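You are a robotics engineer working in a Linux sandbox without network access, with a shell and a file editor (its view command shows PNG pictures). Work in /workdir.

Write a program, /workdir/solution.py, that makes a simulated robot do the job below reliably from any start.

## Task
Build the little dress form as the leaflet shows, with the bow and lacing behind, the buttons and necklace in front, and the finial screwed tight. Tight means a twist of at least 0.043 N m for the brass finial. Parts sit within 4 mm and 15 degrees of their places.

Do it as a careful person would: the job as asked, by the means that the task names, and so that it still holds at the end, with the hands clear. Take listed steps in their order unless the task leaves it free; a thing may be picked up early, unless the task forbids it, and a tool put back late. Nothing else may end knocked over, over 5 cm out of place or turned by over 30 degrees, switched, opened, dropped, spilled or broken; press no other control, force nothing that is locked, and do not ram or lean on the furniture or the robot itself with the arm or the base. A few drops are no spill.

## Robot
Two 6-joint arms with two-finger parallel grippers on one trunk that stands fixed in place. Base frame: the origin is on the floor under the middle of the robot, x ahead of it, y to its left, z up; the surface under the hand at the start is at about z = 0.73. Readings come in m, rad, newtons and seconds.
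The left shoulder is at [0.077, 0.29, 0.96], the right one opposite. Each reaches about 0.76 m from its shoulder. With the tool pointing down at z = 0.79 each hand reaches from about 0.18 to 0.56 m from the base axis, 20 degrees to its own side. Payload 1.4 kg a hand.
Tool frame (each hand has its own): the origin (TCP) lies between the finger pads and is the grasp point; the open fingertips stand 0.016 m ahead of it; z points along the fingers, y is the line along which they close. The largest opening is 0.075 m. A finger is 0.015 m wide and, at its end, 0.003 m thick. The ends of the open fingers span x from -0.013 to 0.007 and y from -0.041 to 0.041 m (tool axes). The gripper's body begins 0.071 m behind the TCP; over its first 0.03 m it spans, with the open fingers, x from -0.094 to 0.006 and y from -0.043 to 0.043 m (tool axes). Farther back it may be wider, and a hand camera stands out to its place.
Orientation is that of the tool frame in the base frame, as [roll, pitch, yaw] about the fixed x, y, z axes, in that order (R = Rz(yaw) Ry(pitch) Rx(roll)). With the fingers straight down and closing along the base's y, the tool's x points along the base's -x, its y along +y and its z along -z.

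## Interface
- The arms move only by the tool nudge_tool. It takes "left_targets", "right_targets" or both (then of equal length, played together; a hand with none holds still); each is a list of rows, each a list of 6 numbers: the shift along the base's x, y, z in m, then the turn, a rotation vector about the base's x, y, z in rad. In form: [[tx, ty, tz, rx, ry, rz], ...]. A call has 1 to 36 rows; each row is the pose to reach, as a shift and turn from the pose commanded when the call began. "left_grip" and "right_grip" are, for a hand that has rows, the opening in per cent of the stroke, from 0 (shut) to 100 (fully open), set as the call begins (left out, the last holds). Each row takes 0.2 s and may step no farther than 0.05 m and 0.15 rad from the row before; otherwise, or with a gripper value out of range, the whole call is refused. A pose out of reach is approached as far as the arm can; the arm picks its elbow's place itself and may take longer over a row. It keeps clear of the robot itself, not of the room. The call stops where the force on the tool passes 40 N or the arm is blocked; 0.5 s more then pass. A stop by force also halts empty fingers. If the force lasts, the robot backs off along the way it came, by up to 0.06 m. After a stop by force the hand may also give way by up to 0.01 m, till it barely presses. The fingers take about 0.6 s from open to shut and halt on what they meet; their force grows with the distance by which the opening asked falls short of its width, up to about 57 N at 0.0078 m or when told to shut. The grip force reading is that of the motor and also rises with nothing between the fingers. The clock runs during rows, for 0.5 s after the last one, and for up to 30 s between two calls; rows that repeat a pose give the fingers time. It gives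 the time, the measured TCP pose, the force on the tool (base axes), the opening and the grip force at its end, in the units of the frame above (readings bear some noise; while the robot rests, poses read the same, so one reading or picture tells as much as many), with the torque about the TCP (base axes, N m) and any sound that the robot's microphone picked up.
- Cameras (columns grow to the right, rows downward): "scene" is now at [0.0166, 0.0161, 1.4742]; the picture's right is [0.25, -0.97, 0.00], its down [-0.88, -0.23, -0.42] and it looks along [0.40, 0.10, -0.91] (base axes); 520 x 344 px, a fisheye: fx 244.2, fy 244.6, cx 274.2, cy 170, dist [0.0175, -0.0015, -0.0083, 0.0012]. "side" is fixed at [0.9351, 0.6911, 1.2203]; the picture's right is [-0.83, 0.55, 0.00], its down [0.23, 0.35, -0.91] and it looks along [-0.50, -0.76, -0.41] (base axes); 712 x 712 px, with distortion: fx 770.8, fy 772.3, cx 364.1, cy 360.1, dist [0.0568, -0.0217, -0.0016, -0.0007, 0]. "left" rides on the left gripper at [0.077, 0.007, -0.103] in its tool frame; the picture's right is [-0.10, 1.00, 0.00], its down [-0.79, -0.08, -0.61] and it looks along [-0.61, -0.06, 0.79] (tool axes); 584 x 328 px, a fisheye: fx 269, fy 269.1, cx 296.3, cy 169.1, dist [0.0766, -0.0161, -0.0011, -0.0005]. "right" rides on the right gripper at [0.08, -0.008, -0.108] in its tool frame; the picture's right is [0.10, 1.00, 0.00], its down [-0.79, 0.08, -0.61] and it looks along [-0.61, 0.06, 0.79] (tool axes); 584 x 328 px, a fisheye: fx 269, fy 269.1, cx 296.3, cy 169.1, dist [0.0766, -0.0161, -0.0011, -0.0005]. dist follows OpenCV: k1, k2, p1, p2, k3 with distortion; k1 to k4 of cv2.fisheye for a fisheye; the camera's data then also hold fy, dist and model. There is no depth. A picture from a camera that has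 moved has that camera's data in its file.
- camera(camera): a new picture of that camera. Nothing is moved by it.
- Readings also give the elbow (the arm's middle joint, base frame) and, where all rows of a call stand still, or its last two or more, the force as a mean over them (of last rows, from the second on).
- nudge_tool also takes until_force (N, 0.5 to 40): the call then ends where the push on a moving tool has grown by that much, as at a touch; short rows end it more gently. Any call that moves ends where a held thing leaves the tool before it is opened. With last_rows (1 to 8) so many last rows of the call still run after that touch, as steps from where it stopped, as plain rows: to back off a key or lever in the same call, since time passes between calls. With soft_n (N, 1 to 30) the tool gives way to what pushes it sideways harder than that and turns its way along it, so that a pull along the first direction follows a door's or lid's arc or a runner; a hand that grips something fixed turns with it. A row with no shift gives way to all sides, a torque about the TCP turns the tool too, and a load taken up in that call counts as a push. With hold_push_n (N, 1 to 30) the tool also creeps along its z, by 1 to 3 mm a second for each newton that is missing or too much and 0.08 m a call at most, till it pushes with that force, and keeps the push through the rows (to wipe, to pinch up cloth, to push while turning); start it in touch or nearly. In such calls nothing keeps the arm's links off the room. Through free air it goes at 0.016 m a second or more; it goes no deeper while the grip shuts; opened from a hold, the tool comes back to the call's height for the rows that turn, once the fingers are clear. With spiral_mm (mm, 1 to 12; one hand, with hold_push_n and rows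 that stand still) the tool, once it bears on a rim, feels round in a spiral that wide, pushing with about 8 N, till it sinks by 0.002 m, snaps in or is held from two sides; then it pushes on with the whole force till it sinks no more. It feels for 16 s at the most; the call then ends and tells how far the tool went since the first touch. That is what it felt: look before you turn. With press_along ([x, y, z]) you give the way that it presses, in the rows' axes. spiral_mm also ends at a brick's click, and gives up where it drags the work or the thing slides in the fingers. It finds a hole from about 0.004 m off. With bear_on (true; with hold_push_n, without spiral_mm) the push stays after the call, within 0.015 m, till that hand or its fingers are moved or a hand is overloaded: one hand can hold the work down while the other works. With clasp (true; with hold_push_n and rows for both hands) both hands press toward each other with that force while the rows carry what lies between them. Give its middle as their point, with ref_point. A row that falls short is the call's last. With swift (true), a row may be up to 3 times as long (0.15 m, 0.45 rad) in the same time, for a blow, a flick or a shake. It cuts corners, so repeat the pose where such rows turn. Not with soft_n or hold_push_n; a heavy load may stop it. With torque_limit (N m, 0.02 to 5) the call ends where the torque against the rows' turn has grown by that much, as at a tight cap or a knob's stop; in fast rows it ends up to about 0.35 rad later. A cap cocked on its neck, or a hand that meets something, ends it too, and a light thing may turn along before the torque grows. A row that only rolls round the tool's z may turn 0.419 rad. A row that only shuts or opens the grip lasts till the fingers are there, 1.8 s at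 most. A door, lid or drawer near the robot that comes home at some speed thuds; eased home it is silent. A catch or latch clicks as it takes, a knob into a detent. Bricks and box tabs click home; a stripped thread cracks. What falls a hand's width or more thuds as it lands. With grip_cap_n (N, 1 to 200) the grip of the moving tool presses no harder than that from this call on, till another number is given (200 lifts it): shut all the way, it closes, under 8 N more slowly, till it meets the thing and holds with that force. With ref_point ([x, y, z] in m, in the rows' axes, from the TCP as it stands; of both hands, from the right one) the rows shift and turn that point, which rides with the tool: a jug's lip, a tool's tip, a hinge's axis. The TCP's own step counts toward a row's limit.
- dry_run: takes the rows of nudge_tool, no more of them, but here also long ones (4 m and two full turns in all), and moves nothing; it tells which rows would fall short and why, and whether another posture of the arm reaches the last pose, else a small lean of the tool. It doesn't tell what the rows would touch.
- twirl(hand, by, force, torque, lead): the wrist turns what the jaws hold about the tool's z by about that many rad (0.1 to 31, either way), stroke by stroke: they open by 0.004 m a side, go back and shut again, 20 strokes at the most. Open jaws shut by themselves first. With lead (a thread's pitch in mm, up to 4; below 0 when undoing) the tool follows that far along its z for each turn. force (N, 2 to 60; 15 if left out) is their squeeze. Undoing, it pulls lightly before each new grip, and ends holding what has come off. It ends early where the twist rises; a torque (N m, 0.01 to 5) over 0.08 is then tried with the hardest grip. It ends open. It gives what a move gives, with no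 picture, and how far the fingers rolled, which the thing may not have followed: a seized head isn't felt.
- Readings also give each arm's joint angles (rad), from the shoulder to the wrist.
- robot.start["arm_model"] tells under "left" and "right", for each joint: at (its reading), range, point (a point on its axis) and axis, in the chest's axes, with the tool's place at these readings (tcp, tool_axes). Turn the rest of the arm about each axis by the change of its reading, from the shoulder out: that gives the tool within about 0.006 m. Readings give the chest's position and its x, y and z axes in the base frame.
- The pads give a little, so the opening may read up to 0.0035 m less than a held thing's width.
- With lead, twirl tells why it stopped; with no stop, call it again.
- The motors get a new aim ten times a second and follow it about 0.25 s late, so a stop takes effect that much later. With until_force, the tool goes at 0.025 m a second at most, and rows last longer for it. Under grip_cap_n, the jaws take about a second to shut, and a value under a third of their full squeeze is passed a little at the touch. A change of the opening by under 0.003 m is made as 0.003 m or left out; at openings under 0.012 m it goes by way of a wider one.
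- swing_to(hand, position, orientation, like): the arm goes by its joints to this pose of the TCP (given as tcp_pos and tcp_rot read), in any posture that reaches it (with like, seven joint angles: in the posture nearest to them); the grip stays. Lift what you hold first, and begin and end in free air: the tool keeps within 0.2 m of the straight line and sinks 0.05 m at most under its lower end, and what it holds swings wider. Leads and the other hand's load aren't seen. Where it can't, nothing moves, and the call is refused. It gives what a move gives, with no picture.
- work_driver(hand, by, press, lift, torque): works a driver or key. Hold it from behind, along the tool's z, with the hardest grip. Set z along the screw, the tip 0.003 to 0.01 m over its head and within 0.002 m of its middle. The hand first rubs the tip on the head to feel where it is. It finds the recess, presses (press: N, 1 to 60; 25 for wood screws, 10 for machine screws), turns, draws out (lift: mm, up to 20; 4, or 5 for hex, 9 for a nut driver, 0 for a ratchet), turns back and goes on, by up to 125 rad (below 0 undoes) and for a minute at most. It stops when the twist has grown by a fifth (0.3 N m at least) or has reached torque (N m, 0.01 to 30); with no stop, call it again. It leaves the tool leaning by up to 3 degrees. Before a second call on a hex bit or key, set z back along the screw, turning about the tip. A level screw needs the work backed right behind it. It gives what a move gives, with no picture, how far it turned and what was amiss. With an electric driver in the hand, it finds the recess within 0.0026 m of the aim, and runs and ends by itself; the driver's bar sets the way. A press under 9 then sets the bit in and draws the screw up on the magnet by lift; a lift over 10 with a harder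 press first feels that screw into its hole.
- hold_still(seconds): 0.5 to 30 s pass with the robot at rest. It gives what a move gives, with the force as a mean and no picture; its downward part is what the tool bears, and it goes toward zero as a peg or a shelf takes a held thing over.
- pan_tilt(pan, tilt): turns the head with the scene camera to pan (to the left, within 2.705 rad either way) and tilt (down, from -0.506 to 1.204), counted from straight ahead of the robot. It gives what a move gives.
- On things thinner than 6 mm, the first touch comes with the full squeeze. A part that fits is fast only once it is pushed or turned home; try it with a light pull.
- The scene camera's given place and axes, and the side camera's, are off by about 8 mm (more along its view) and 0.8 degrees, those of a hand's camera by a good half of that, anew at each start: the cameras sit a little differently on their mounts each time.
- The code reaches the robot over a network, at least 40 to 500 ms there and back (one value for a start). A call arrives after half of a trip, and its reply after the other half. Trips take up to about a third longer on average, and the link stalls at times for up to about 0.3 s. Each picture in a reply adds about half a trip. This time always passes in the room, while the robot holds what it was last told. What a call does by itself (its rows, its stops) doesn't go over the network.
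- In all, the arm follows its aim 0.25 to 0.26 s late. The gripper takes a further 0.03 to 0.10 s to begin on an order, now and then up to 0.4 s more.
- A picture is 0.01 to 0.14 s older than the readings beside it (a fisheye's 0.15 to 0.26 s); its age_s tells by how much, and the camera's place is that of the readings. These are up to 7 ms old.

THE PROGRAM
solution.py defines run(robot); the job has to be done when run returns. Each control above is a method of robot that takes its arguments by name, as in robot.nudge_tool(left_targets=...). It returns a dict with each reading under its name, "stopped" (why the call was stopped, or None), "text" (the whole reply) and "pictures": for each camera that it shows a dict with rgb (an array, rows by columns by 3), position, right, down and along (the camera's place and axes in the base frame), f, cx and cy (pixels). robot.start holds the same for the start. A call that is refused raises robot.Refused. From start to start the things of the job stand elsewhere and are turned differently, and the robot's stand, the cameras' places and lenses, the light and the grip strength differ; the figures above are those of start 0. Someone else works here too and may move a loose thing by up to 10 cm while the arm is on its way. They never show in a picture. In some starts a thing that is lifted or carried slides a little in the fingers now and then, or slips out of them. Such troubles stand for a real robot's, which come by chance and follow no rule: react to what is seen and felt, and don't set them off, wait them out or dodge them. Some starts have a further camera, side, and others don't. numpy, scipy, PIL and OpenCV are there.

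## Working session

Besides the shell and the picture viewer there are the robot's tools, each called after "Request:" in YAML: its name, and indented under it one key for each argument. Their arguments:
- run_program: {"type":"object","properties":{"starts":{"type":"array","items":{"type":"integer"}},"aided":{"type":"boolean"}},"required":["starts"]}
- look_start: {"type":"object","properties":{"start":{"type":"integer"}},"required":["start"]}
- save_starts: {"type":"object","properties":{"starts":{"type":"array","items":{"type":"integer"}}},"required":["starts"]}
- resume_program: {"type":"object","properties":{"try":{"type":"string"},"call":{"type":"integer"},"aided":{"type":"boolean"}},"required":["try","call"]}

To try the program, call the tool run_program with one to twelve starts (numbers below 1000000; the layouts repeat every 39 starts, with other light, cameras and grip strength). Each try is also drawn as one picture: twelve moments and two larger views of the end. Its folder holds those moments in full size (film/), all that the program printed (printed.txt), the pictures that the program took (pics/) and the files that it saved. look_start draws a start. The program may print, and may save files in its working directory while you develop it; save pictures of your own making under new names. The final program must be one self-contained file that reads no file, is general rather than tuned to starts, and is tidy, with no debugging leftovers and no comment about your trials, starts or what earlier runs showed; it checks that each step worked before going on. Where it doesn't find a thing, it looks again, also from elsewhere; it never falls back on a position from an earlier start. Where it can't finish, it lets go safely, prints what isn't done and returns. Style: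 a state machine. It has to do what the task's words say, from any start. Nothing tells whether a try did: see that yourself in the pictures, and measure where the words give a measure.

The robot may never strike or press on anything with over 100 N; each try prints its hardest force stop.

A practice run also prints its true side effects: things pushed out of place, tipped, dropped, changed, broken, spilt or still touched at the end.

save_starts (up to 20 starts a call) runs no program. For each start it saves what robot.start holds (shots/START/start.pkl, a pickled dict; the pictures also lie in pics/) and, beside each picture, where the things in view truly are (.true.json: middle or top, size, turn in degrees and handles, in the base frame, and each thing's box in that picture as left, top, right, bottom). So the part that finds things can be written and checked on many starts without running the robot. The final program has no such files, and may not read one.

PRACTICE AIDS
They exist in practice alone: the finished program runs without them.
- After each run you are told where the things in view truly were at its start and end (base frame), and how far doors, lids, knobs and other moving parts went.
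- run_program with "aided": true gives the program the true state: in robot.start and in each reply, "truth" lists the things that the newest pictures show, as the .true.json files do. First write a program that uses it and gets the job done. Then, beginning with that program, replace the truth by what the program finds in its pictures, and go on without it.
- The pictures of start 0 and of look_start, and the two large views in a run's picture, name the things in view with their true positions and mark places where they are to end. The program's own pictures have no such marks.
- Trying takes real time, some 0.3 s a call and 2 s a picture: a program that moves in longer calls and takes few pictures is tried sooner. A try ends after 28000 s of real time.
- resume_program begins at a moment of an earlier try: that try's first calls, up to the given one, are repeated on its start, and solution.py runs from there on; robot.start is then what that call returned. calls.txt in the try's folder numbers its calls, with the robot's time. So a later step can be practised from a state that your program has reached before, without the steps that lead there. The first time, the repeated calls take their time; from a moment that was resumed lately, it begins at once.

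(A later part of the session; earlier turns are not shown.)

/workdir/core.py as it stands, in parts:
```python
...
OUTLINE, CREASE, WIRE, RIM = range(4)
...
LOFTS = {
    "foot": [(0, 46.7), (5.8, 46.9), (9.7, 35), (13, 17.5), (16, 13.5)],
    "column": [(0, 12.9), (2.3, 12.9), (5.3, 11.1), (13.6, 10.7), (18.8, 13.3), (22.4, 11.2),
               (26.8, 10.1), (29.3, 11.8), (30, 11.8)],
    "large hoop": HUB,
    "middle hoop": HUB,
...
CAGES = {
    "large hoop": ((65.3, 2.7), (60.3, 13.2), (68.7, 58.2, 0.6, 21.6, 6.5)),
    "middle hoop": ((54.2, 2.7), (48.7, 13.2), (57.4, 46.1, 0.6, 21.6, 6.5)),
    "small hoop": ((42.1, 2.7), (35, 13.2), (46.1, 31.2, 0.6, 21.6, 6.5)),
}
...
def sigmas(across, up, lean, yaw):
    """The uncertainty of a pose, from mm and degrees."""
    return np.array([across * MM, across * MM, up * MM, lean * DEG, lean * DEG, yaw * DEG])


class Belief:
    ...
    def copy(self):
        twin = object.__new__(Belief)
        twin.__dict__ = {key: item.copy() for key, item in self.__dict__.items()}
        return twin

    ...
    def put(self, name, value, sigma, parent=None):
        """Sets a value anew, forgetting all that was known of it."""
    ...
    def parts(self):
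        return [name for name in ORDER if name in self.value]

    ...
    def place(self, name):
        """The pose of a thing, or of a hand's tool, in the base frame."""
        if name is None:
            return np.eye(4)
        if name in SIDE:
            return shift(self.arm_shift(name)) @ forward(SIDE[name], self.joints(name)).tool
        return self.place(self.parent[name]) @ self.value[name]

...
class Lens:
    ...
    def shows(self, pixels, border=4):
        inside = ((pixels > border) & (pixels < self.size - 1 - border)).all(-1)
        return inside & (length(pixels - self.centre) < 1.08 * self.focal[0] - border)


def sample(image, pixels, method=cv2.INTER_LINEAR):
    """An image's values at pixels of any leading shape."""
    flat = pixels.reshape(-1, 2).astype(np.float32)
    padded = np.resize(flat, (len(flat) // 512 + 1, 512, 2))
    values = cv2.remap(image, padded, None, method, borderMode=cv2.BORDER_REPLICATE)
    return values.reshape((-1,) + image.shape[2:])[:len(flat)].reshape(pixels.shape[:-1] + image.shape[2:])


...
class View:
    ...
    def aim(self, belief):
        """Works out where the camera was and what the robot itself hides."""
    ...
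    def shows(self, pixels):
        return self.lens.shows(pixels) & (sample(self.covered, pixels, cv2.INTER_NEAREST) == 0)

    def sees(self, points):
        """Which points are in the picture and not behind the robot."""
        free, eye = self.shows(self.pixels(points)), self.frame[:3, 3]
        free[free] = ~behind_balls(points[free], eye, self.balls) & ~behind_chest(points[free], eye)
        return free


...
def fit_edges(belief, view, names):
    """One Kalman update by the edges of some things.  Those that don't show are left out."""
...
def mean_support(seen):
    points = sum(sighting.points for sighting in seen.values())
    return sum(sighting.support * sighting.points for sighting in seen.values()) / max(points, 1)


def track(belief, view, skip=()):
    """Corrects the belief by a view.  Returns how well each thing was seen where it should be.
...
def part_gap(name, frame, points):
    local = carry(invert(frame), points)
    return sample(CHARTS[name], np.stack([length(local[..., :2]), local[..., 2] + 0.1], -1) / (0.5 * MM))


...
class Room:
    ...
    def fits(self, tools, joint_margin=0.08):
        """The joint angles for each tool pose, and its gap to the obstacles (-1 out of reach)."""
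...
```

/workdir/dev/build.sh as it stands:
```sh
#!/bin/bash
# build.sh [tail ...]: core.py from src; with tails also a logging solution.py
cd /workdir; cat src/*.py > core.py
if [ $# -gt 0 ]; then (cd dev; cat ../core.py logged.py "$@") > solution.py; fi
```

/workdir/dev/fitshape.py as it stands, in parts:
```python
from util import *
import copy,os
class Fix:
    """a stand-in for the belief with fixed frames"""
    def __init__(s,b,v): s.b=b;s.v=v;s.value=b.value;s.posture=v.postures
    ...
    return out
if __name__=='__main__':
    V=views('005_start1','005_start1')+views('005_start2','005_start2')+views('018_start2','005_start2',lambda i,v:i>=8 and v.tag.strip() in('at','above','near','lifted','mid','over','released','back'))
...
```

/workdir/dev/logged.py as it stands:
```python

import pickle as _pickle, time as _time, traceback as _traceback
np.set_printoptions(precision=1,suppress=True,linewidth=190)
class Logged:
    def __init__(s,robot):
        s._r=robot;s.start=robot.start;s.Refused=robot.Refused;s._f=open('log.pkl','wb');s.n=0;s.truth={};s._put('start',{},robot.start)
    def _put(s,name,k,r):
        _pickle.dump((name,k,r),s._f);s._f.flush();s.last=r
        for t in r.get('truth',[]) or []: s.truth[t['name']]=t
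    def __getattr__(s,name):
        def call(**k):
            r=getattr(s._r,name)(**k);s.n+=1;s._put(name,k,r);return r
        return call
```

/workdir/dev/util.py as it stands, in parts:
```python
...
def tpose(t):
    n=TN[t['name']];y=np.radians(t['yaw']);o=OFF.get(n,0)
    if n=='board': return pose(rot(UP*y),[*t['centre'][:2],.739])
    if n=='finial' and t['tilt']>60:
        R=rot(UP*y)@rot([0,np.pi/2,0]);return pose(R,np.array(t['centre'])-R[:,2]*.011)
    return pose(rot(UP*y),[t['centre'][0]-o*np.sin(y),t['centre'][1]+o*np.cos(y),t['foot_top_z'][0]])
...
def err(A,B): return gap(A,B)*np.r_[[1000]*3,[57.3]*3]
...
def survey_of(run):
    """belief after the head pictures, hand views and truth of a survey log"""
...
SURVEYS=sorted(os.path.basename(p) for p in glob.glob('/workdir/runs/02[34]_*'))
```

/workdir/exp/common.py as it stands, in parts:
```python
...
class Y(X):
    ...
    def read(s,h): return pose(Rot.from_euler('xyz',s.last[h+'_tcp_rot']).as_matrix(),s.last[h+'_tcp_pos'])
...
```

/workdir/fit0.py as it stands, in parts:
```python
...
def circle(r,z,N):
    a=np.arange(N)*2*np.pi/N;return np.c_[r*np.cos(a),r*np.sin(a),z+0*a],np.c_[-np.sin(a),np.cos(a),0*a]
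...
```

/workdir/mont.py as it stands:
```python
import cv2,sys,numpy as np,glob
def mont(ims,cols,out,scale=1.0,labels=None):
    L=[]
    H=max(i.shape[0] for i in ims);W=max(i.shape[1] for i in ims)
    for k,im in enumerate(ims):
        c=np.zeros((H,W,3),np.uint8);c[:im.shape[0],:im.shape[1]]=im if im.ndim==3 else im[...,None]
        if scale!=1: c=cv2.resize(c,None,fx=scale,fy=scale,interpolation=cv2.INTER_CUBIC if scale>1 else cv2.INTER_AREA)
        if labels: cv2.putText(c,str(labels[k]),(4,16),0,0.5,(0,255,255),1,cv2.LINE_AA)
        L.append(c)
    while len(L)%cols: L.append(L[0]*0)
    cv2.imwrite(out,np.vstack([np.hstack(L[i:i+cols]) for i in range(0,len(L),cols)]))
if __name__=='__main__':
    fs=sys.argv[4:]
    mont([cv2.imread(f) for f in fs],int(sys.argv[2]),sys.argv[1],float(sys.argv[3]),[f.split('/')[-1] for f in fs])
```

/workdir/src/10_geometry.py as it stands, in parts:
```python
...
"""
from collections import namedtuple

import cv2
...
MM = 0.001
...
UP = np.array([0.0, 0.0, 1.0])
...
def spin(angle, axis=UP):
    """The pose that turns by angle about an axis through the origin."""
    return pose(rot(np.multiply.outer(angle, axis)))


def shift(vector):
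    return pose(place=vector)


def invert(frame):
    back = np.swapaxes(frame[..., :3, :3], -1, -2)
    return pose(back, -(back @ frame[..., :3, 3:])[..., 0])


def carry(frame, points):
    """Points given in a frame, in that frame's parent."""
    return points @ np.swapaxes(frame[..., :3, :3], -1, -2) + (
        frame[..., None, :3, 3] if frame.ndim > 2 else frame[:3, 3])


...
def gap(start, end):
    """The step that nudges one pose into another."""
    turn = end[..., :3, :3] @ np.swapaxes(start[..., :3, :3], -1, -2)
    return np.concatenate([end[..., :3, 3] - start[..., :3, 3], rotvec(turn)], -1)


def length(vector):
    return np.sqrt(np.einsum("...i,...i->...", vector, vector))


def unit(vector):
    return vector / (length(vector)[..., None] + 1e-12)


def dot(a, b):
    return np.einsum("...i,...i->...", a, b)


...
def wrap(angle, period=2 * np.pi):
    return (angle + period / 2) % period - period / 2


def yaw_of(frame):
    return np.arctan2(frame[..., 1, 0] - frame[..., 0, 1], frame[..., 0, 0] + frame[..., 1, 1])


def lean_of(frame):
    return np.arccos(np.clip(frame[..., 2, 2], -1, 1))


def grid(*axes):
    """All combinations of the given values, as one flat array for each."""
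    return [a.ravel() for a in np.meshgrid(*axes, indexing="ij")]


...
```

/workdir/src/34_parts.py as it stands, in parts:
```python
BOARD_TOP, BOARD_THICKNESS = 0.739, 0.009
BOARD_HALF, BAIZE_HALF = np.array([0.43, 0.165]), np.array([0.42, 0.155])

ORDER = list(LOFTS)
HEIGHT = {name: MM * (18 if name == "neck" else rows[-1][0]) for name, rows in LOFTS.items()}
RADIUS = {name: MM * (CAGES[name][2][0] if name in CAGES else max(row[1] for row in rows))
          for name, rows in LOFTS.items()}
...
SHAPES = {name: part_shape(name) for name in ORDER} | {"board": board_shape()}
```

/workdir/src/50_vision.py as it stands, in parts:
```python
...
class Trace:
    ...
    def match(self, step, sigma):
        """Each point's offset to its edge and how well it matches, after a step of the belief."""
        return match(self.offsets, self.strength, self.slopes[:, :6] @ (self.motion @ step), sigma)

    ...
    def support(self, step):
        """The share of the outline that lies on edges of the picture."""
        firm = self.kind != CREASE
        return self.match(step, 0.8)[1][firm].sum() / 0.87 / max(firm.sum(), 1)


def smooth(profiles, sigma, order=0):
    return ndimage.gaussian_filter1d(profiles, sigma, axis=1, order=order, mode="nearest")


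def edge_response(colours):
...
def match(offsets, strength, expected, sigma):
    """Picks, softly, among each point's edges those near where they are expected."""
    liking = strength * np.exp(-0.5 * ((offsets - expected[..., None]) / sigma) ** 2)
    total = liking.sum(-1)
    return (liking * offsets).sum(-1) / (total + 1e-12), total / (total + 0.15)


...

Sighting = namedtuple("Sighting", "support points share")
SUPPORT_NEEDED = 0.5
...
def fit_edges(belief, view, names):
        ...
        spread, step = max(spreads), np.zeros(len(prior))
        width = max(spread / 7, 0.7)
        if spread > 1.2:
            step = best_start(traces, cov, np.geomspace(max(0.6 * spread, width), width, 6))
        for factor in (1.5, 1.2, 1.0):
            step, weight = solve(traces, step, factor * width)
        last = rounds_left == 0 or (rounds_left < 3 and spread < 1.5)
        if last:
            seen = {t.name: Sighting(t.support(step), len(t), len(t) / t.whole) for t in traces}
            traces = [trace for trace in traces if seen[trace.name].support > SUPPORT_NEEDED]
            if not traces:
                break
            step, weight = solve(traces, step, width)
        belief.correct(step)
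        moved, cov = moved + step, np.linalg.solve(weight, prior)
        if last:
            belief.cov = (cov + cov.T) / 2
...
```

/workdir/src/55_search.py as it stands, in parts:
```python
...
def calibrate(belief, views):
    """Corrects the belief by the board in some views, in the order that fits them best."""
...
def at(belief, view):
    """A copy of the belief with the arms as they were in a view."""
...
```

View /workdir/pics/a.png

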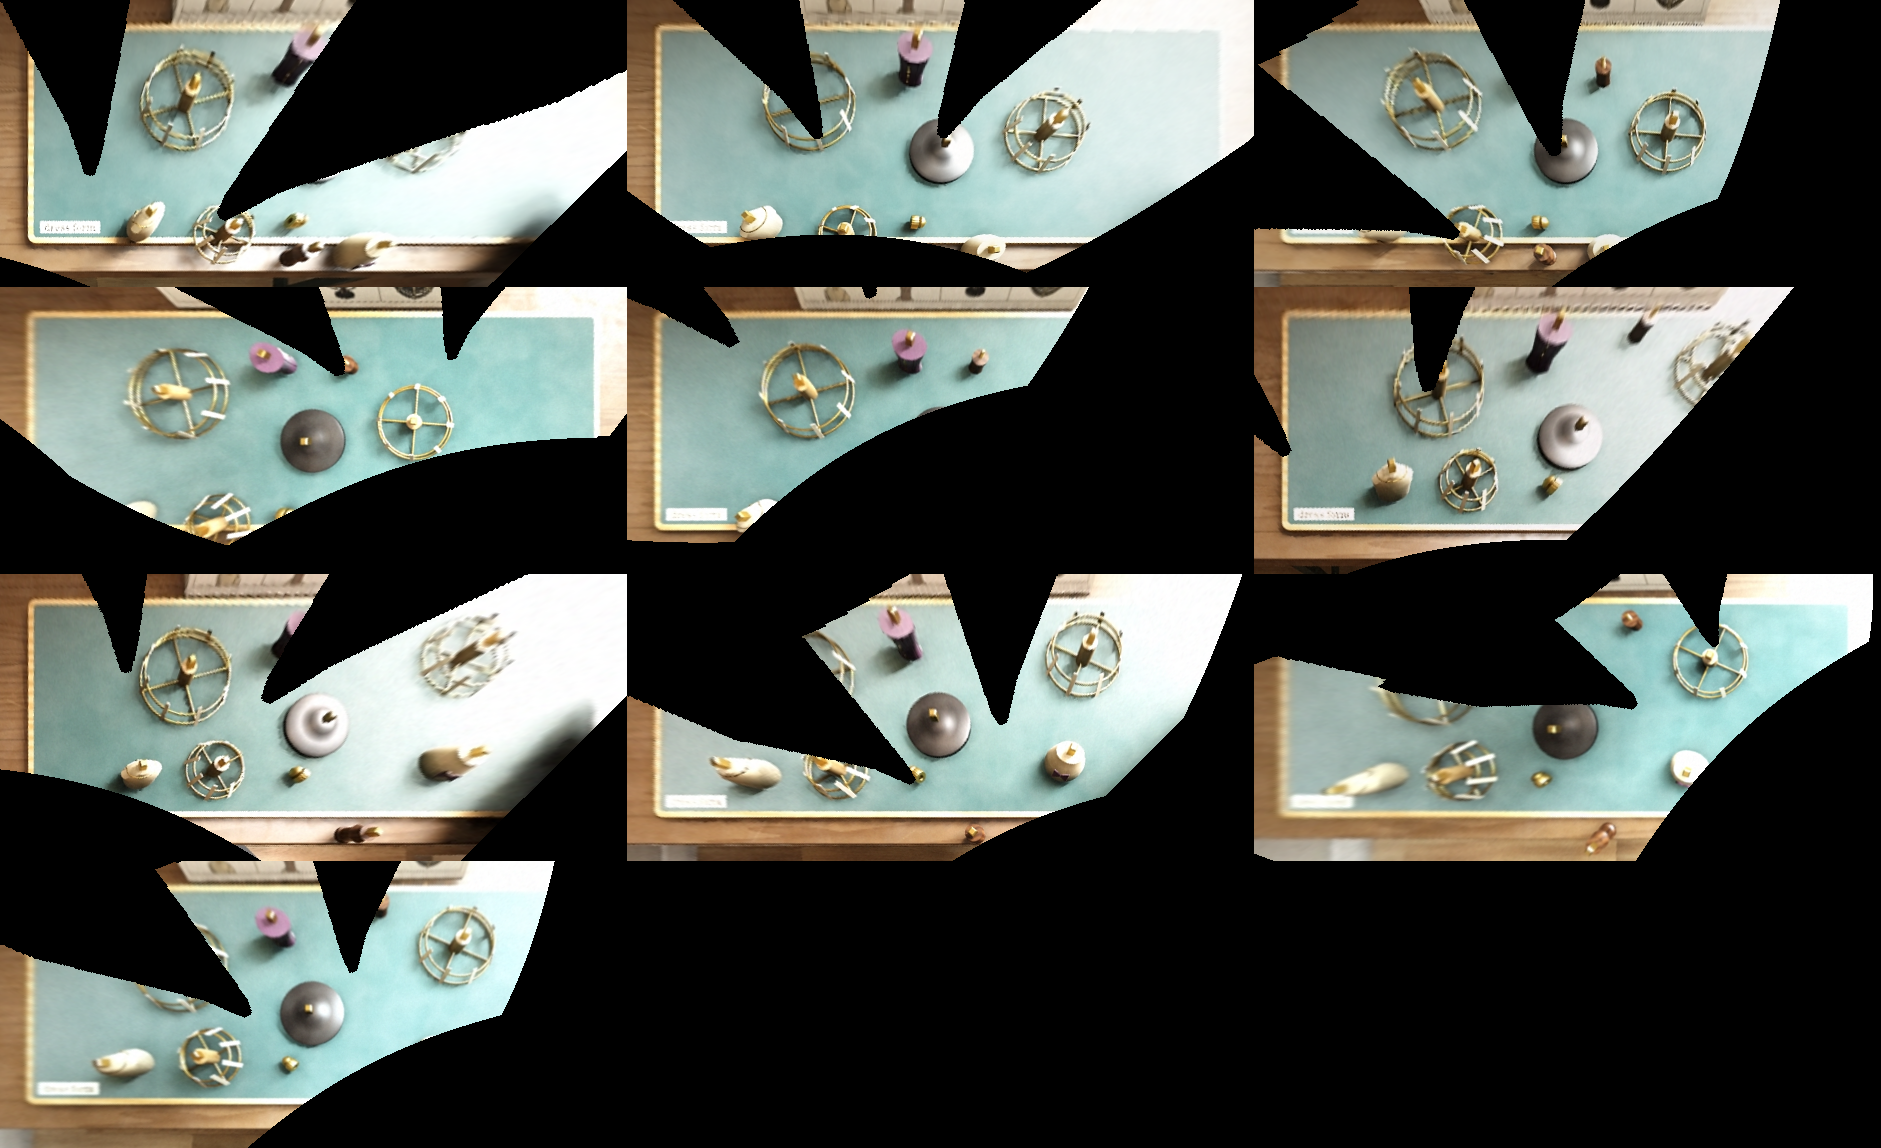

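```bash
cd /workdir; cat >> src/55_search.py <<'E'
TILE = BOARD_HALF[1] / 5
TILE_CELLS = np.stack(grid(*[np.linspace(-TILE / 2, TILE / 2, 15)] * 2), -1)
Rest = namedtuple("Rest", "frame sigma")
Guess = namedtuple("Guess", "score name frame sigma")


def rests_of(name, tumbled):
    """Ways for a part to rest on a level top, with its middle over the origin."""
    steps = {"neck": 1, "finial": 1, "foot": 3, "column": 3}.get(name, 5 if name in CAGES else 6)
    span = np.pi if name in FACED else np.pi / 2
    rests = [Rest(spin(yaw), sigmas(3, 0.3, 0.2, 0 if steps == 1 else 12))
             for yaw in np.arange(steps) * span / steps]
    if name == "finial":
        lying = shift(RADIUS[name] * UP) @ spin(np.pi / 2, (0, 1, 0)) @ shift(-HEIGHT[name] / 2 * UP)
        rests += [Rest(spin(yaw) @ lying, sigmas(3, 1, 4, 12)) for yaw in np.arange(12) * np.pi / 6]
    return rests


def rests_at(name, spot, tumbled):
    """The poses, in the board's frame, that a part may have at a spot."""
    rests, beyond = rests_of(name, tumbled), abs(spot) - BOARD_HALF
    if beyond.max() < 0:
        return [Rest(shift(np.r_[spot, 0]) @ frame, sigma) for frame, sigma in rests]
    flat = [Rest(shift(np.r_[spot, -BOARD_THICKNESS]) @ frame, sigma) for frame, sigma in rests]
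    if beyond.max() > RADIUS[name]:
        return flat
    outward = np.r_[np.sign(spot) * (beyond == beyond.max()), 0]
    tipped = spin(min(BOARD_THICKNESS / (1.3 * RADIUS[name]), 0.45), np.cross(UP, outward))
    return flat + [Rest(shift(np.r_[spot, -3 * MM]) @ tipped @ frame, sigmas(3, 2, 5, 12))
                   for frame, _ in rests if lean_of(frame) < 0.1]


def edge_charts(view):
    """For eight directions, how near each pixel lies to a clear edge across that direction."""
    light = cv2.GaussianBlur((view.image / 255) ** 1.9, (0, 0), 0.7)
    dx, dy = (cv2.Sobel(light, -1, *order, scale=1 / 8) for order in ((1, 0), (0, 1)))
    size = np.sqrt(dot(dx, dx) + dot(dy, dy)) / (cv2.GaussianBlur(light.mean(-1), (0, 0), 3) + 0.012)
    angle = np.arctan2(2 * dot(dx, dy), dot(dx, dx) - dot(dy, dy)) / 2
    shown = view.shows(np.stack(np.meshgrid(*map(np.arange, view.lens.size)), -1))
    charts = []
    for direction in np.arange(8) * np.pi / 8:
        chart = (np.minimum(4 * size, 1) ** 2 * np.cos(angle - direction) ** 10).astype(np.float32)
        chart = cv2.GaussianBlur(cv2.dilate(chart, np.ones((3, 3), np.uint8)), (0, 0), 1.0)
        charts.append(np.where(shown, chart, 0.35))
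    return np.array(charts)


class Search:
    """Looks for missing parts in some views: by tiles, then by outlines, then by full fits."""

    def __init__(self, belief, views):
        self.belief, self.views, self.board = belief, views, belief.place("board")
        for view in views:
            own = at(belief, view)
            fit_edges(own, view, ["board"])
            view.aim(own)
            view.frame = self.board @ invert(own.place("board")) @ view.frame
        self.charts = [edge_charts(view) for view in views]
        self.tiles = [spot for spot in np.stack(grid(np.arange(-15.5, 16), np.arange(-6.5, 6)), -1) * TILE
                      if self.is_busy(spot)]

    def best_views(self, spot, count=4):
        """The numbers of the views that show a spot of the board best."""
        points = carry(self.board, np.r_[spot, 0.012] + 0.014 * np.vstack([np.eye(3), -np.eye(3)]))
        worth = np.array([view.sees(points).mean() ** 3 / length(view.frame[:3, 3] - points[0]) ** 2
                          for view in self.views])
        return [i for i in np.argsort(-worth)[:count] if worth[i] > max(0.2 * worth.max(), 2.0)]

    def is_busy(self, spot):
        """Whether something stands out near a spot; the rim and the wood's grain run along x."""
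        x, y = np.meshgrid(*[np.arange(-28, 29, 2) * MM] * 2)
        points = carry(self.board, np.stack([x + spot[0], y + spot[1], 0 * x + 0.008], -1))
        votes = []
        for view in (self.views[i] for i in self.best_views(spot)):
            pixels = view.pixels(points)
            logs, shown = np.log(sample(view.image, pixels) + 15), view.shows(pixels)
            change = length(logs[:, 2:] - logs[:, :-2]) * (shown[:, 2:] & shown[:, :-2])
            votes.append((change > 0.22).sum() > 10)
        return bool(votes) and np.mean(votes) > 0.6

    def outline_scores(self, name, frame, view_number):
        """How well a part's outline lies on edges, for each shift within a tile."""
        view, frame = self.views[view_number], self.board @ frame
        contour = SHAPES[name].contour(carry(invert(frame), view.frame[:3, 3]))
        along = np.cumsum(contour.spacing * (contour.kind != CREASE))
        chosen = np.searchsorted(along, (np.arange(60) + 0.5) / 60 * along[-1])
        points, normals = carry(frame, contour.points[chosen]), contour.normals[chosen] @ frame[:3, :3].T
        steps = np.broadcast_arrays(0.0, *self.board[:3, :2].T, np.cross(normals, unit(view.frame[:3, 3] - points)))
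        pixels = view.pixels(points + MM * np.array(steps))
        slopes = (pixels[1:] - pixels[0]) / MM
        direction = np.round(np.arctan2(slopes[2, :, 0], -slopes[2, :, 1]) * 8 / np.pi).astype(int) % 8
        moved = pixels[0] + (TILE_CELLS @ slopes[:2].reshape(2, -1)).reshape(-1, 60, 2) + 0.5
        column, row = moved.clip(0, view.lens.size - 1).astype(int).transpose(2, 0, 1)
        return self.charts[view_number][direction, row, column].mean(1)

    def is_taken(self, name, frame):
        """Whether a part in this pose would reach into one that has been found."""
        middle = carry(self.board @ frame, HEIGHT[name] / 2 * UP)
        return any(part_gap(other, self.belief.place(other), middle) < min(0.5 * RADIUS[name], 0.012)
                   for other in self.belief.parts())

    def guesses(self, name, tumbled):
        """The few poses in which a part's outline fits best."""
        found = []
        for spot in self.tiles:
            middle = carry(self.board, np.r_[spot, 0.005])
            if any(part_gap(other, self.belief.place(other), middle + 0.012 * np.eye(3)[:2] * [[1], [-1]]).max() < 0
                   for other in self.belief.parts()):
                continue
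            numbers = self.best_views(spot, 3)
            for frame, sigma in rests_at(name, spot, tumbled):
                scores = np.mean([self.outline_scores(name, frame, i) for i in numbers], 0)
                found.append(Guess(scores.max(), name, shift(np.r_[TILE_CELLS[scores.argmax()], 0]) @ frame, sigma))
        found.sort(key=lambda guess: -guess.score)
        chosen = []
        for guess in found[:60]:
            near = sum(length(guess.frame[:2, 3] - other.frame[:2, 3]) < 0.02 for other in chosen)
            if len(chosen) < 7 and near < 3 and guess.score > 0.7 * found[0].score and not self.is_taken(name, guess.frame):
                chosen.append(guess)
        if name in FACED:
            chosen += [guess._replace(frame=guess.frame @ spin(np.pi)) for guess in chosen]
        return chosen

    def checked(self, guess):
        """The guess after a fit to the edges, with the share of its outline that they bear out."""
        trial, name = self.belief.copy(), guess.name
        trial.put(name, guess.frame, guess.sigma, "board")
        views, seen = [self.views[i] for i in self.best_views(guess.frame[:2, 3])], {}
        for view in views:
            trial = at(trial, view)
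            fit_edges(trial, copy.copy(view), [name])
        trial.put(name, trial.value[name], sigmas(0.3, 0.1, 0.1, 0.5), "board")
        for number, view in enumerate(views):
            for sighting in fit_edges(at(trial, view), copy.copy(view), [name]).values():
                seen[number] = sighting
        return guess._replace(score=mean_support(seen), frame=trial.value[name])

    def find(self, names, tumbled=False):
        """Puts those of the parts that it finds into the belief."""
        guesses = [self.checked(guess) for name in names for guess in self.guesses(name, tumbled)]
        self.log = guesses
        for score, name, frame, sigma in sorted(guesses, key=lambda guess: -guess.score):
            if score > 0.6 and name not in self.belief.value and not self.is_taken(name, frame):
                self.belief.put(name, frame, sigma / 2, "board")


E
python - <<'E'
p='/workdir/src/10_geometry.py';s=open(p).read()
s=s.replace("from collections import namedtuple\n","import copy\nfrom collections import namedtuple\n");open(p,'w').write(s)
p='/workdir/src/34_parts.py';s=open(p).read()
s=s.replace('ORDER = list(LOFTS)\n','ORDER = list(LOFTS)\nFACED = ("hip", "corset", "bust")\n');open(p,'w').write(s)
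E
cd dev; bash build.sh; cat > t_find.py <<'E'
from util import *
def terr(b,n,T):
    Bt=tpose(T['board']);A=invert(Bt)@tpose(T[n]);X=b.value[n];e=err(A,X)
    per=360 if n in FACED else 90
    if n=='finial':
        c=invert(Bt)@shift(np.array(T[n]['centre']));m=carry(X,.011*UP)
        return f"{length(m[:2]-c[:2,3])*1000:.1f}mm lean{lean_of(X)*57.3:.0f}/{T[n]['tilt']:.0f} dy{wrap(np.arctan2(X[1,2],X[0,2])-np.radians(T[n]['yaw']-T['board']['yaw']))*57.3:.0f}"
    return f"{length(e[:2]):.1f}mm {wrap(np.degrees(yaw_of(X)-yaw_of(A)),per) if n!='neck' else 0:.0f}d"+(f" lean{lean_of(X)*57.3:.0f}/{T[n]['tilt']:.0f}" if T[n]['tilt']>1 or lean_of(X)>.03 else '')
if __name__=='__main__':
  for run in sys.argv[1:] or SURVEYS:
    b,V,T=survey_of(run);t0=time.time();calibrate(b,V);t1=time.time();S=Search(b,V);t2=time.time();log=[]
    for names in (ORDER[:1]+list(CAGES),[n for n in ORDER[1:] if n not in CAGES]): S.find(names);log+=S.log
    t3=time.time();print(run,len(S.tiles),f'{t1-t0:.1f} {t2-t1:.1f} {t3-t2:.1f}')
    found={n:b.value[n] for n in b.parts()}
    for v in V: track(b,v)
    o=[]
    for n in ORDER:
        G=[g for g in log if g.name==n]
        if n not in b.value: o.append(f'{n} MISSING {[round(g.score,2) for g in G]}');continue
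        far=[g.score for g in G if length(g.frame[:2,3]-found[n][:2,3])>.02];flip=[g.score for g in G if length(g.frame[:2,3]-found[n][:2,3])<.02 and length(gap(g.frame,found[n])[3:])>1.6 and n in FACED+('finial',)]
        o.append(f"{n[:3]} {max(g.score for g in G if g.frame is found[n]):.2f}"+(f"/o{max(far):.2f}" if far else '')+(f"/f{max(flip):.2f}" if flip else '')+' '+terr(b,n,T))
    print('    ',' | '.join(o))
E
export OMP_NUM_THREADS=1 OPENBLAS_NUM_THREADS=1; python t_find.py 023_start0 024_start7 024_start10
```

```text
023_start0 202 2.3 3.1 59.5
     foo 0.98/o0.93 0.3mm -3d | col 0.95/o0.84 0.6mm -3d | lar 0.92 1.1mm 0d | mid 0.93/o0.55 0.6mm 0d | sma 0.88 0.8mm -0d | hip 0.93/o0.91/f0.84 0.9mm 2d | cor 0.92/o0.88/f0.76 0.2mm 2d | bus 0.96/o0.91/f0.85 0.5mm 0d | nec 0.96/o0.85 1.0mm 0d | fin 0.92/o0.91/f0.89 0.6mm lean90/90 dy-5
024_start7 209 7.3 3.4 70.1
     foo 0.98/o0.90 1.1mm -2d | col 0.92/o0.81 0.8mm 3d | lar 0.87 1.1mm 0d | mid 0.84/o0.48 0.3mm 0d | sma 0.85 1.2mm -0d | hip 0.89/o0.84/f0.83 6.1mm 0d lean16/16 | cor 0.94/o0.89/f0.79 1.7mm 1d | bus 0.97/o0.86/f0.82 1.2mm 0d | nec 0.96/o0.84 0.8mm 0d | fin 0.93/o0.83 1.0mm lean90/90 dy-0
024_start10 191 2.3 3.3 61.6
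     foo 0.94/o0.91 0.5mm 5d | col 0.89/o0.75 0.6mm -3d | lar 0.85 0.6mm -0d | mid 0.85 0.7mm 0d | sma 0.82 0.9mm -0d | hip 0.90/o0.74/f0.79 0.9mm 1d | cor 0.92/o0.81/f0.82 0.6mm 0d | bus 0.89/o0.71/f0.74 7.5mm -0d lean17/18 | nec 0.93 0.5mm 0d | fin 0.82/o0.77/f0.79 5.8mm lean85/90 dy117
```

```bash
cd /workdir/dev; cat > t_busy.py <<'E'
from util import *
ims=[]
for run in ['023_start0','024_start7','024_start10','024_start32','024_start27','024_start16']:
    b,V,T=survey_of(run);calibrate(b,V);S=Search(b,V)
    x,y=np.meshgrid(np.arange(-.53,.53,.002),np.arange(.2,-.235,-.002));E=[];W=[];I=[]
    for v in V:
        P=carry(S.board,np.stack([x,y,0*x+.008],-1).reshape(-1,3));im=sample(v.image,v.pixels(P)).reshape(x.shape+(3,));ok=v.sees(P).reshape(x.shape)
        L=np.log(im+15);d=length(np.roll(L,2,1)-np.roll(L,-2,1))*np.roll(ok,2,1)*np.roll(ok,-2,1)
        w=ok/length(P-v.frame[:3,3]).reshape(x.shape)**4;W.append(w);E.append(cv2.dilate(cv2.blur(d,(1,3)),np.ones((5,5))).clip(0,.6));I.append(im)
    W=np.array(W);m=(W*np.array(E)).sum(0)/(W.sum(0)+10);im=((W[...,None]*np.array(I)).sum(0)/(W.sum(0)+1e-6)[...,None]).astype(np.uint8)[:,:,::-1].copy()
    for t in S.tiles: cv2.circle(im,(int((t[0]+.53)/.002),int((.2-t[1])/.002)),2,(0,0,255),-1)
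    ims+=[im,cv2.applyColorMap((m/.6*255).astype(np.uint8),cv2.COLORMAP_JET)]
mont(ims,4,'/workdir/pics/a.png',.9)
E
export OMP_NUM_THREADS=1 OPENBLAS_NUM_THREADS=1; python t_busy.py
```

```text
(no output)
```

View /workdir/pics/a.png

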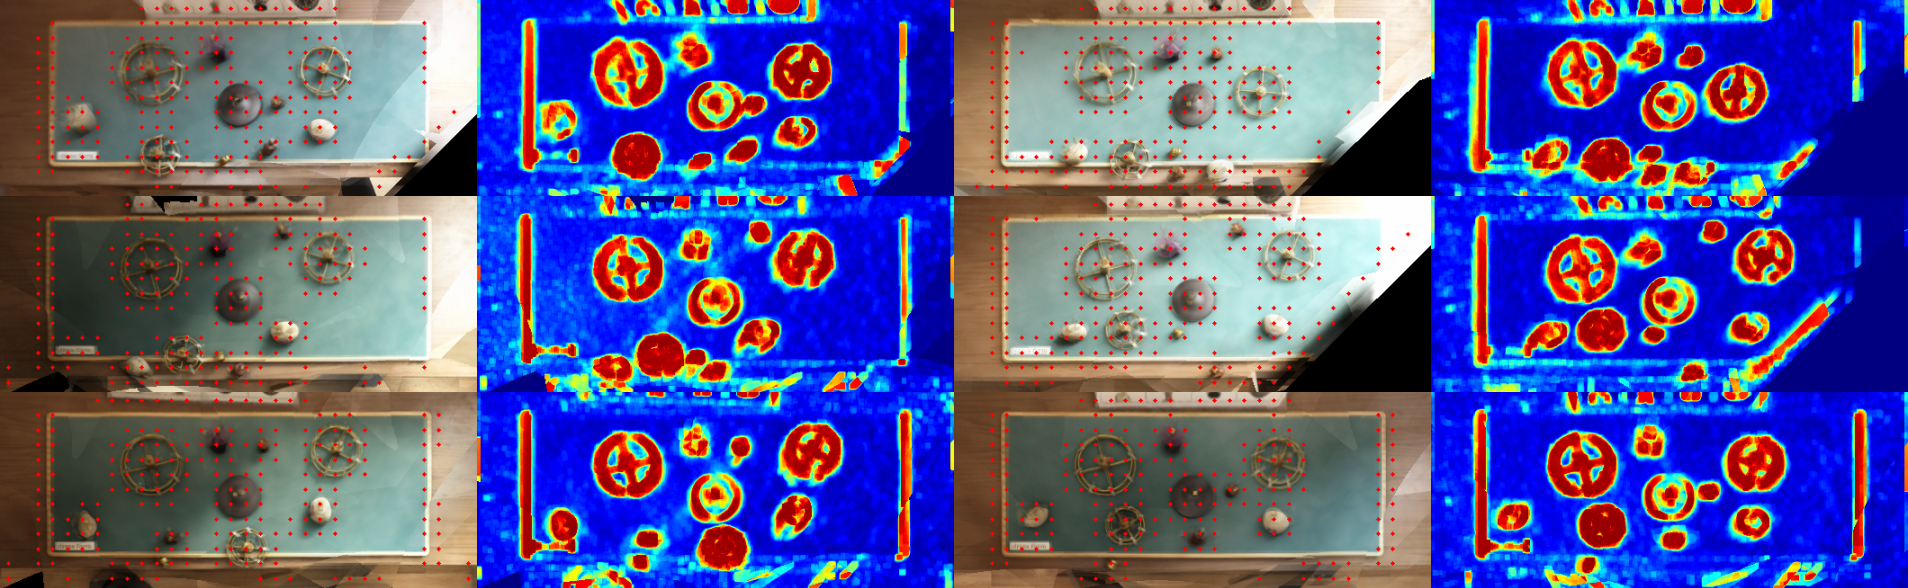

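```bash
cd /workdir; python - <<'E'
p='/workdir/src/55_search.py';s=open(p).read()
s=s[:s.index('TILE = BOARD_HALF')]+'''TILE = np.stack(grid(*[np.arange(-14, 15, 2) * MM] * 2), -1)
Rest = namedtuple("Rest", "frame sigma")
Guess = namedtuple("Guess", "score name frame sigma")


def rests_of(name, tumbled):
    """Ways for a part to rest on a level top, with its middle over the origin."""
    steps = {"neck": 1, "finial": 1, "foot": 3, "column": 3}.get(name, 5 if name in CAGES else 6)
    span = np.pi if name in FACED else np.pi / 2
    rests = [Rest(spin(yaw), sigmas(3, 0.3, 0.2, 0 if steps == 1 else 12))
             for yaw in np.arange(steps) * span / steps]
    if name == "finial":
        lying = shift(RADIUS[name] * UP) @ spin(np.pi / 2, (0, 1, 0)) @ shift(-HEIGHT[name] / 2 * UP)
        rests += [Rest(spin(yaw) @ lying, sigmas(3, 1, 4, 12)) for yaw in np.arange(12) * np.pi / 6]
    return rests


def rests_at(name, spot, tumbled):
    """The poses, in the board's frame, that a part may have near a spot."""
    level, beyond, rests = rests_of(name, tumbled), abs(spot) - BOARD_HALF, []
    if beyond.max() < 0.01:
        rests += level
    if beyond.max() > -0.005:
        rests += [Rest(shift(-BOARD_THICKNESS * UP) @ frame, sigma) for frame, sigma in level]
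    if -0.012 < beyond.max() < RADIUS[name] + 0.005 and RADIUS[name] > 0.015:
        outward = np.r_[np.sign(spot) * (beyond == beyond.max()), 0]
        tipped = shift(-3 * MM * UP) @ spin(BOARD_THICKNESS / RADIUS[name], np.cross(UP, outward))
        rests += [Rest(tipped @ frame, sigmas(3, 2, 5, 12)) for frame, _ in level if lean_of(frame) < 0.1]
    return [Rest(shift(np.r_[spot, 0]) @ frame, sigma) for frame, sigma in rests]


def edge_charts(view):
    """For eight directions, how much each pixel looks like an edge across that direction."""
    light = cv2.GaussianBlur((view.image / 255) ** 1.9, (0, 0), 0.7)
    dx, dy = (cv2.Sobel(light, -1, *order, scale=1 / 8) for order in ((1, 0), (0, 1)))
    size = np.sqrt(dot(dx, dx) + dot(dy, dy)) / (cv2.GaussianBlur(light.mean(-1), (0, 0), 3) + 0.012)
    angle = np.arctan2(2 * dot(dx, dy), dot(dx, dx) - dot(dy, dy)) / 2
    shown = view.shows(np.stack(np.meshgrid(*map(np.arange, view.lens.size)), -1))
    charts = []
    for direction in np.arange(8) * np.pi / 8:
        chart = (np.minimum(4 * size, 1) ** 2 * np.cos(angle - direction) ** 10).astype(np.float32)
        chart = cv2.GaussianBlur(cv2.dilate(chart, np.ones((3, 3), np.uint8)), (0, 0), 1.0)
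        charts.append(np.where(shown, chart, 0.35))
    return np.array(charts)


class Search:
    """Looks for missing parts in some views: by blobs, then by outlines, then by full fits."""

    def __init__(self, belief, views):
        self.belief, self.views, self.board = belief, views, belief.place("board")
        for view in views:
            own = at(belief, view)
            fit_edges(own, view, ["board"])
            view.aim(own)
            view.frame = self.board @ invert(own.place("board")) @ view.frame
        self.charts = [edge_charts(view) for view in views]
        self.cells = np.stack(np.meshgrid(np.arange(-0.54, 0.54, 2 * MM), np.arange(-0.23, 0.17, 2 * MM)), -1)
        self.points = carry(self.board, np.dstack([self.cells, np.full(self.cells.shape[:2], 0.008)]))
        self.busy = self.busy_map()

    def busy_map(self):
        """Where the views show edges both along and across the board, which its rim doesn't."""
        total, weights = 0.0, 10.0
        for view in self.views:
            logs = np.log(sample(view.image, view.pixels(self.points)) + 15)
            shown = view.sees(self.points.reshape(-1, 3)).reshape(logs.shape[:2])
            shown = ndimage.minimum_filter(shown, 5)
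            changes = [ndimage.maximum_filter(shown * length(np.roll(logs, 2, axis) - np.roll(logs, -2, axis)), 5)
                       for axis in (0, 1)]
            weight = shown / length(self.points - view.frame[:3, 3]) ** 4
            total, weights = total + weight * np.minimum(np.min(changes, 0) / 0.5, 1), weights + weight
        return total / weights

    def blobs(self, name):
        """Spots that are busy all over the size of a part and not taken by another."""
        busy = self.busy.copy()
        for other in self.belief.parts():
            busy[part_gap(other, self.belief.place(other), self.points) < 4 * MM] = 0
        busy, spots = cv2.GaussianBlur(busy, (0, 0), 0.55 * RADIUS[name] / (2 * MM)), []
        while len(spots) < 14 and busy.max() > 0.3:
            spots.append(self.cells[np.unravel_index(busy.argmax(), busy.shape)])
            busy[length(self.cells - spots[-1]) < 0.021] = 0
        return spots

    def best_views(self, spot, count):
        """The numbers of the views that show a spot of the board best."""
        points = carry(self.board, np.r_[spot, 0.012] + 0.014 * np.vstack([np.eye(3), -np.eye(3)]))
        worth = np.array([view.sees(points).mean() ** 3 / length(view.frame[:3, 3] - points[0]) ** 2
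                          for view in self.views])
        return [i for i in np.argsort(-worth)[:count] if worth[i] > max(0.2 * worth.max(), 2.0)]

    def outline_scores(self, name, frame, number):
        """How well a part's outline lies on the edges of a view, for each shift within a tile."""
        view, frame = self.views[number], self.board @ frame
        contour = SHAPES[name].contour(carry(invert(frame), view.frame[:3, 3]))
        along = np.cumsum(contour.spacing * (contour.kind != CREASE))
        chosen = np.searchsorted(along, (np.arange(60) + 0.5) / 60 * along[-1])
        points, normals = carry(frame, contour.points[chosen]), contour.normals[chosen] @ frame[:3, :3].T
        onward = np.cross(normals, unit(view.frame[:3, 3] - points))
        pixels = view.pixels(points + MM * np.array(np.broadcast_arrays(0.0, *self.board[:3, :2].T, onward)))
        slopes = (pixels[1:] - pixels[0]) / MM
        direction = np.round(np.arctan2(slopes[2, :, 0], -slopes[2, :, 1]) * 8 / np.pi).astype(int) % 8
        moved = pixels[0] + (TILE @ slopes[:2].reshape(2, -1)).reshape(-1, 60, 2) + 0.5
        column, row = moved.clip(0, view.lens.size - 1).astype(int).transpose(2, 0, 1)
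        return self.charts[number][direction, row, column].mean(1)

    def is_taken(self, name, frame):
        """Whether a part in this pose would reach into one that has been found."""
        middle = carry(self.board @ frame, HEIGHT[name] / 2 * UP)
        return any(part_gap(other, self.belief.place(other), middle) < min(0.5 * RADIUS[name], 0.012)
                   for other in self.belief.parts())

    def guesses(self, name, tumbled):
        """The few poses in which a part's outline fits best."""
        found, chosen = [], []
        for spot in self.blobs(name):
            numbers = self.best_views(spot, 3)
            for frame, sigma in rests_at(name, spot, tumbled) if numbers else ():
                scores = np.mean([self.outline_scores(name, frame, number) for number in numbers], 0)
                found.append(Guess(scores.max(), name, shift(np.r_[TILE[scores.argmax()], 0]) @ frame, sigma))
        found.sort(key=lambda guess: -guess.score)
        for guess in found:
            near = sum(length(guess.frame[:2, 3] - other.frame[:2, 3]) < 0.025 for other in chosen)
            if (len(chosen) < 7 and near < 4 and guess.score > 0.85 * found[0].score
                    and not self.is_taken(name, guess.frame)):
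                chosen.append(guess)
        if name in FACED:
            chosen += [guess._replace(frame=guess.frame @ spin(np.pi)) for guess in chosen]
        return chosen

    def checked(self, guess):
        """The guess after a fit to the edges, scored by how closely they bear it out."""
        trial, name = self.belief.copy(), guess.name
        trial.put(name, guess.frame, guess.sigma, "board")
        views = [copy.copy(self.views[i]) for i in self.best_views(guess.frame[:2, 3], 4)]
        for view in views:
            trial = at(trial, view)
            fit_edges(trial, view, [name])
        trial.put(name, trial.value[name], sigmas(0.3, 0.1, 0.1, 0.5), "board")
        seen = [sighting for view in views for sighting in fit_edges(at(trial, view), view, [name]).values()]
        score = sum(s.closeness * s.points for s in seen) / (sum(s.points for s in seen) + 5)
        return guess._replace(score=score, frame=trial.value[name])

    def find(self, names, tumbled=False):
        """Puts those of the parts that it finds into the belief."""
        guesses = [self.checked(guess) for name in names for guess in self.guesses(name, tumbled)]
        self.log = guesses
        for score, name, frame, sigma in sorted(guesses, key=lambda guess: -guess.score):
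            if score > 0.3 and name not in self.belief.value and not self.is_taken(name, frame):
                self.belief.put(name, frame, sigma / 2, "board")


'''
open(p,'w').write(s)
p='/workdir/src/50_vision.py';s=open(p).read()
s=s.replace('''        return self.match(step, 0.8)[1][firm].sum() / 0.87 / max(firm.sum(), 1)
''','''        return self.match(step, 0.8)[1][firm].sum() / 0.87 / max(firm.sum(), 1)

    def closeness(self, step):
        """A stricter measure than support, to tell like shapes and poses apart."""
        misses = self.offsets - (self.slopes[:, :6] @ (self.motion @ step))[:, None]
        return (self.strength * np.exp(-0.5 * (misses / 0.6) ** 2)).max(1).mean()
''').replace('"Sighting", "support points share"','"Sighting", "support closeness points share"').replace("Sighting(t.support(step), len(t)","Sighting(t.support(step), t.closeness(step), len(t)")
open(p,'w').write(s)
E
cd dev; bash build.sh; sed -i 's/len(S.tiles),//' t_find.py; export OMP_NUM_THREADS=1 OPENBLAS_NUM_THREADS=1; (python t_find.py 023_start0 024_start7 024_start10 024_start16 024_start17 024_start19 024_start23 > /tmp/o1 &  python t_find.py 023_start1 024_start27 024_start29 024_start32 024_start36 024_start5 024_start6 > /tmp/o2; wait); cat /tmp/o1 /tmp/o2
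```

```text
023_start0 2.2 2.3 9.8
     foot MISSING [np.float64(0.62), np.float64(0.62), np.float64(0.6), np.float64(0.62)] | col 0.75 0.7mm -4d | lar 0.75 1.1mm 0d | mid 0.75 0.6mm 0d | sma 0.68 0.8mm -0d | hip 0.67/f0.43 0.7mm 1d | cor 0.69/f0.44 0.2mm 1d | bust MISSING [np.float64(0.34), np.float64(0.34), np.float64(0.37), np.float64(0.37), np.float64(0.38), np.float64(0.38), np.float64(0.32), np.float64(0.33)] | nec 0.77 1.0mm 0d | fin 0.61/o0.44/f0.48 1.2mm lean89/90 dy1
024_start7 6.0 3.2 17.0
     foot MISSING [np.float64(0.55), np.float64(0.54), np.float64(0.55), np.float64(0.57)] | col 0.68 0.7mm 3d | lar 0.66 1.2mm 0d | mid 0.61 0.2mm 0d | sma 0.61 1.2mm -0d | hip MISSING [np.float64(0.33), np.float64(0.41), np.float64(0.32), np.float64(0.34), np.float64(0.4), np.float64(0.28), np.float64(0.4), np.float64(0.29), np.float64(0.37), np.float64(0.32), np.float64(0.3), np.float64(0.36), np.float64(0.24), np.float64(0.36)] | cor 0.71/f0.49 1.8mm 2d | bus 0.75/o0.38/f0.55 1.2mm 0d | nec 0.73 0.8mm 0d | fin 0.73/o0.44/f0.48 1.0mm lean90/90 dy-0
024_start10 1.6 2.1 11.6
     foo 0.63 219.0mm -30d | col 0.63 0.6mm -2d | lar 0.68 0.6mm -0d | middle hoop MISSING [np.float64(0.58), np.float64(0.63), np.float64(0.58), np.float64(0.58)] | sma 0.58 1.0mm -0d | hip 0.66/o0.35/f0.42 1.0mm 1d | cor 0.71/f0.52 0.7mm 0d | bus 0.64/o0.34/f0.40 7.6mm -0d lean18/18 | nec 0.65 0.5mm 0d | fin 0.60/o0.39/f0.40 0.3mm lean89/90 dy7
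024_start16 1.6 2.6 15.0
     foot MISSING [np.float64(0.64), np.float64(0.65), np.float64(0.64), np.float64(0.59)] | col 0.80 1.8mm -3d | lar 0.69 1.5mm 0d | mid 0.74 0.3mm 0d | sma 0.78 2.3mm -0d | hip 0.65/f0.40 1.6mm 3d | cor 0.67/f0.43 1.2mm 0d | bus 0.75/o0.33/f0.45 3.3mm 0d | nec 0.75 0.7mm 0d | fin 0.50/o0.42 220.7mm lean93/90 dy-50
024_start17 2.1 2.4 11.7
     foot MISSING [np.float64(0.62), np.float64(0.58), np.float64(0.62), np.float64(0.61)] | col 0.78 1.5mm 6d | lar 0.70 1.1mm -0d | mid 0.71 1.1mm 0d | sma 0.74 0.7mm -0d | hip 0.63/f0.40 2.0mm 0d | cor 0.70/o0.31/f0.44 0.3mm 1d | bus 0.62/f0.46 1.7mm 0d | nec 0.73 1.0mm 0d | fin 0.57/o0.41/f0.30 1.3mm lean90/90 dy2
024_start19 2.7 3.1 15.5
     foot MISSING [np.float64(0.56), np.float64(0.57), np.float64(0.56), np.float64(0.55)] | col 0.61/o0.27 0.8mm 0d | lar 0.69 0.5mm 0d | mid 0.66 0.9mm -0d | sma 0.73 0.5mm -0d | hip 0.64/f0.48 4.7mm 5d lean14/13 | cor 0.66/f0.51 0.2mm 1d | bus 0.75/f0.52 0.3mm 0d | nec 0.79 0.1mm 0d | fin 0.64/o0.38/f0.37 0.3mm lean90/90 dy2
024_start23 2.6 3.1 13.5
     foot MISSING [np.float64(0.59), np.float64(0.58), np.float64(0.59), np.float64(0.59)] | col 0.73 0.8mm 7d | lar 0.71 1.2mm 0d | mid 0.76 1.1mm -0d | sma 0.77 1.6mm -0d | hip 0.75/o0.35/f0.51 6.6mm -6d lean15/14 | cor 0.69/o0.39/f0.48 1.4mm 1d | bus 0.78/f0.54 2.1mm -0d | nec 0.77 1.1mm 0d | fin 0.64/f0.41 0.8mm lean90/90 dy1
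023_start1 2.6 2.9 11.6
     foot MISSING [np.float64(0.63), np.float64(0.62), np.float64(0.63), np.float64(0.62)] | col 0.80 0.7mm 1d | lar 0.77 0.4mm 0d | mid 0.67 0.3mm -0d | sma 0.77 0.8mm -0d | hip 0.69/f0.45 0.5mm -0d | cor 0.75/f0.49 0.8mm 0d | bus 0.75/o0.38/f0.53 1.0mm -0d | nec 0.74/o0.46 0.3mm 0d | fin 0.53/o0.51/f0.45 300.8mm lean96/90 dy116
024_start27 2.7 3.1 14.8
     foot MISSING [np.float64(0.58), np.float64(0.6), np.float64(0.6), np.float64(0.6)] | col 0.72 0.5mm -5d | lar 0.73 1.0mm -0d | mid 0.69 1.3mm 0d | sma 0.62 0.8mm 0d | hip 0.67/f0.43 0.5mm -1d | cor 0.72/o0.40/f0.48 0.7mm 2d | bus 0.72/f0.46 0.8mm -0d | nec 0.76 1.4mm 0d | fin 0.61/o0.47/f0.46 0.7mm lean94/98 dy-1
024_start29 2.6 3.0 15.7
     foot MISSING [np.float64(0.52), np.float64(0.52), np.float64(0.52), np.float64(0.52)] | col 0.73 0.4mm 3d | lar 0.64 1.0mm 0d | mid 0.70 0.4mm -0d | sma 0.63 0.8mm 0d | hip 0.69/f0.53 6.1mm -1d lean18/17 | cor 0.69/o0.35/f0.46 1.0mm 1d | bus 0.74/f0.50 0.4mm -0d | nec 0.70 0.7mm 0d | fin 0.63 0.1mm lean0/0 dy-159
024_start32 6.8 3.0 14.9
     foot MISSING [np.float64(0.53), np.float64(0.55), np.float64(0.55), np.float64(0.54)] | col 0.59 0.8mm -3d | lar 0.64 1.1mm 0d | mid 0.56 0.5mm 0d | sma 0.69 0.7mm -0d | hip 0.51/o0.39/f0.39 0.8mm -2d | cor 0.66/o0.38/f0.43 1.0mm 2d | bus 0.70/f0.48 0.8mm 1d | nec 0.66 0.1mm 0d | fin 0.45/o0.41/f0.41 5.2mm lean85/90 dy90
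024_start36 1.6 2.5 8.9
     foot MISSING [np.float64(0.53), np.float64(0.57), np.float64(0.55), np.float64(0.41), np.float64(0.34), np.float64(0.33), np.float64(0.34)] | col 0.75 0.7mm 8d | lar 0.66 0.5mm -0d | mid 0.66 0.5mm 0d | sma 0.67 0.4mm -0d | hip 0.64/f0.51 6.6mm 3d lean21/21 | cor 0.71/f0.48 0.2mm 1d | bus 0.72/o0.36/f0.46 0.3mm 0d | nec 0.77 0.2mm 0d | fin 0.65 0.2mm lean0/0 dy99
024_start5 2.3 3.2 14.3
     foot MISSING [np.float64(0.58), np.float64(0.6), np.float64(0.56), np.float64(0.59)] | col 0.69 0.2mm 6d | lar 0.78 1.2mm 0d | mid 0.72 0.9mm -7d | sma 0.71 1.8mm -0d | hip 0.65/f0.44 0.8mm 2d | cor 0.70/f0.42 0.9mm 2d | bus 0.77/f0.52 1.7mm -1d | nec 0.77/o0.45 0.9mm 0d | fin 0.76/o0.42/f0.42 1.0mm lean0/0 dy-100
024_start6 2.2 2.6 15.2
     foot MISSING [np.float64(0.63), np.float64(0.64), np.float64(0.64), np.float64(0.61), np.float64(0.43), np.float64(0.43), np.float64(0.4)] | col 0.74 0.8mm -3d | lar 0.75 1.0mm 0d | mid 0.71 0.7mm 0d | sma 0.70 1.2mm 0d | hip 0.68/f0.49 0.8mm 2d | cor 0.68/f0.54 0.5mm 1d | bus 0.76/o0.39/f0.54 0.9mm -0d | nec 0.74 0.7mm 0d | fin 0.68/o0.50/f0.47 1.0mm lean89/90 dy-1
```

```bash
cd /workdir/dev; cat > t_busy.py <<'E'
from util import *
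ims=[]
for run in sys.argv[1:]:
    b,V,T=survey_of(run);calibrate(b,V);S=Search(b,V)
    im=cv2.applyColorMap((S.busy*255).astype(np.uint8),cv2.COLORMAP_JET)
    for n in ORDER:
        t=carry(invert(tpose(T['board'])),np.array(T[n]['centre']));cv2.circle(im,(int((t[0]+.54)/.002),int((.23+t[1])/.002)),2,(255,255,255),-1)
    ims+=[im[::-1]]
mont(ims,3,'/workdir/pics/a.png',1.1)
E
export OMP_NUM_THREADS=1 OPENBLAS_NUM_THREADS=1; python t_busy.py 023_start0 024_start7 024_start16 023_start1 024_start32 024_start10
```

```text
(no output)
```

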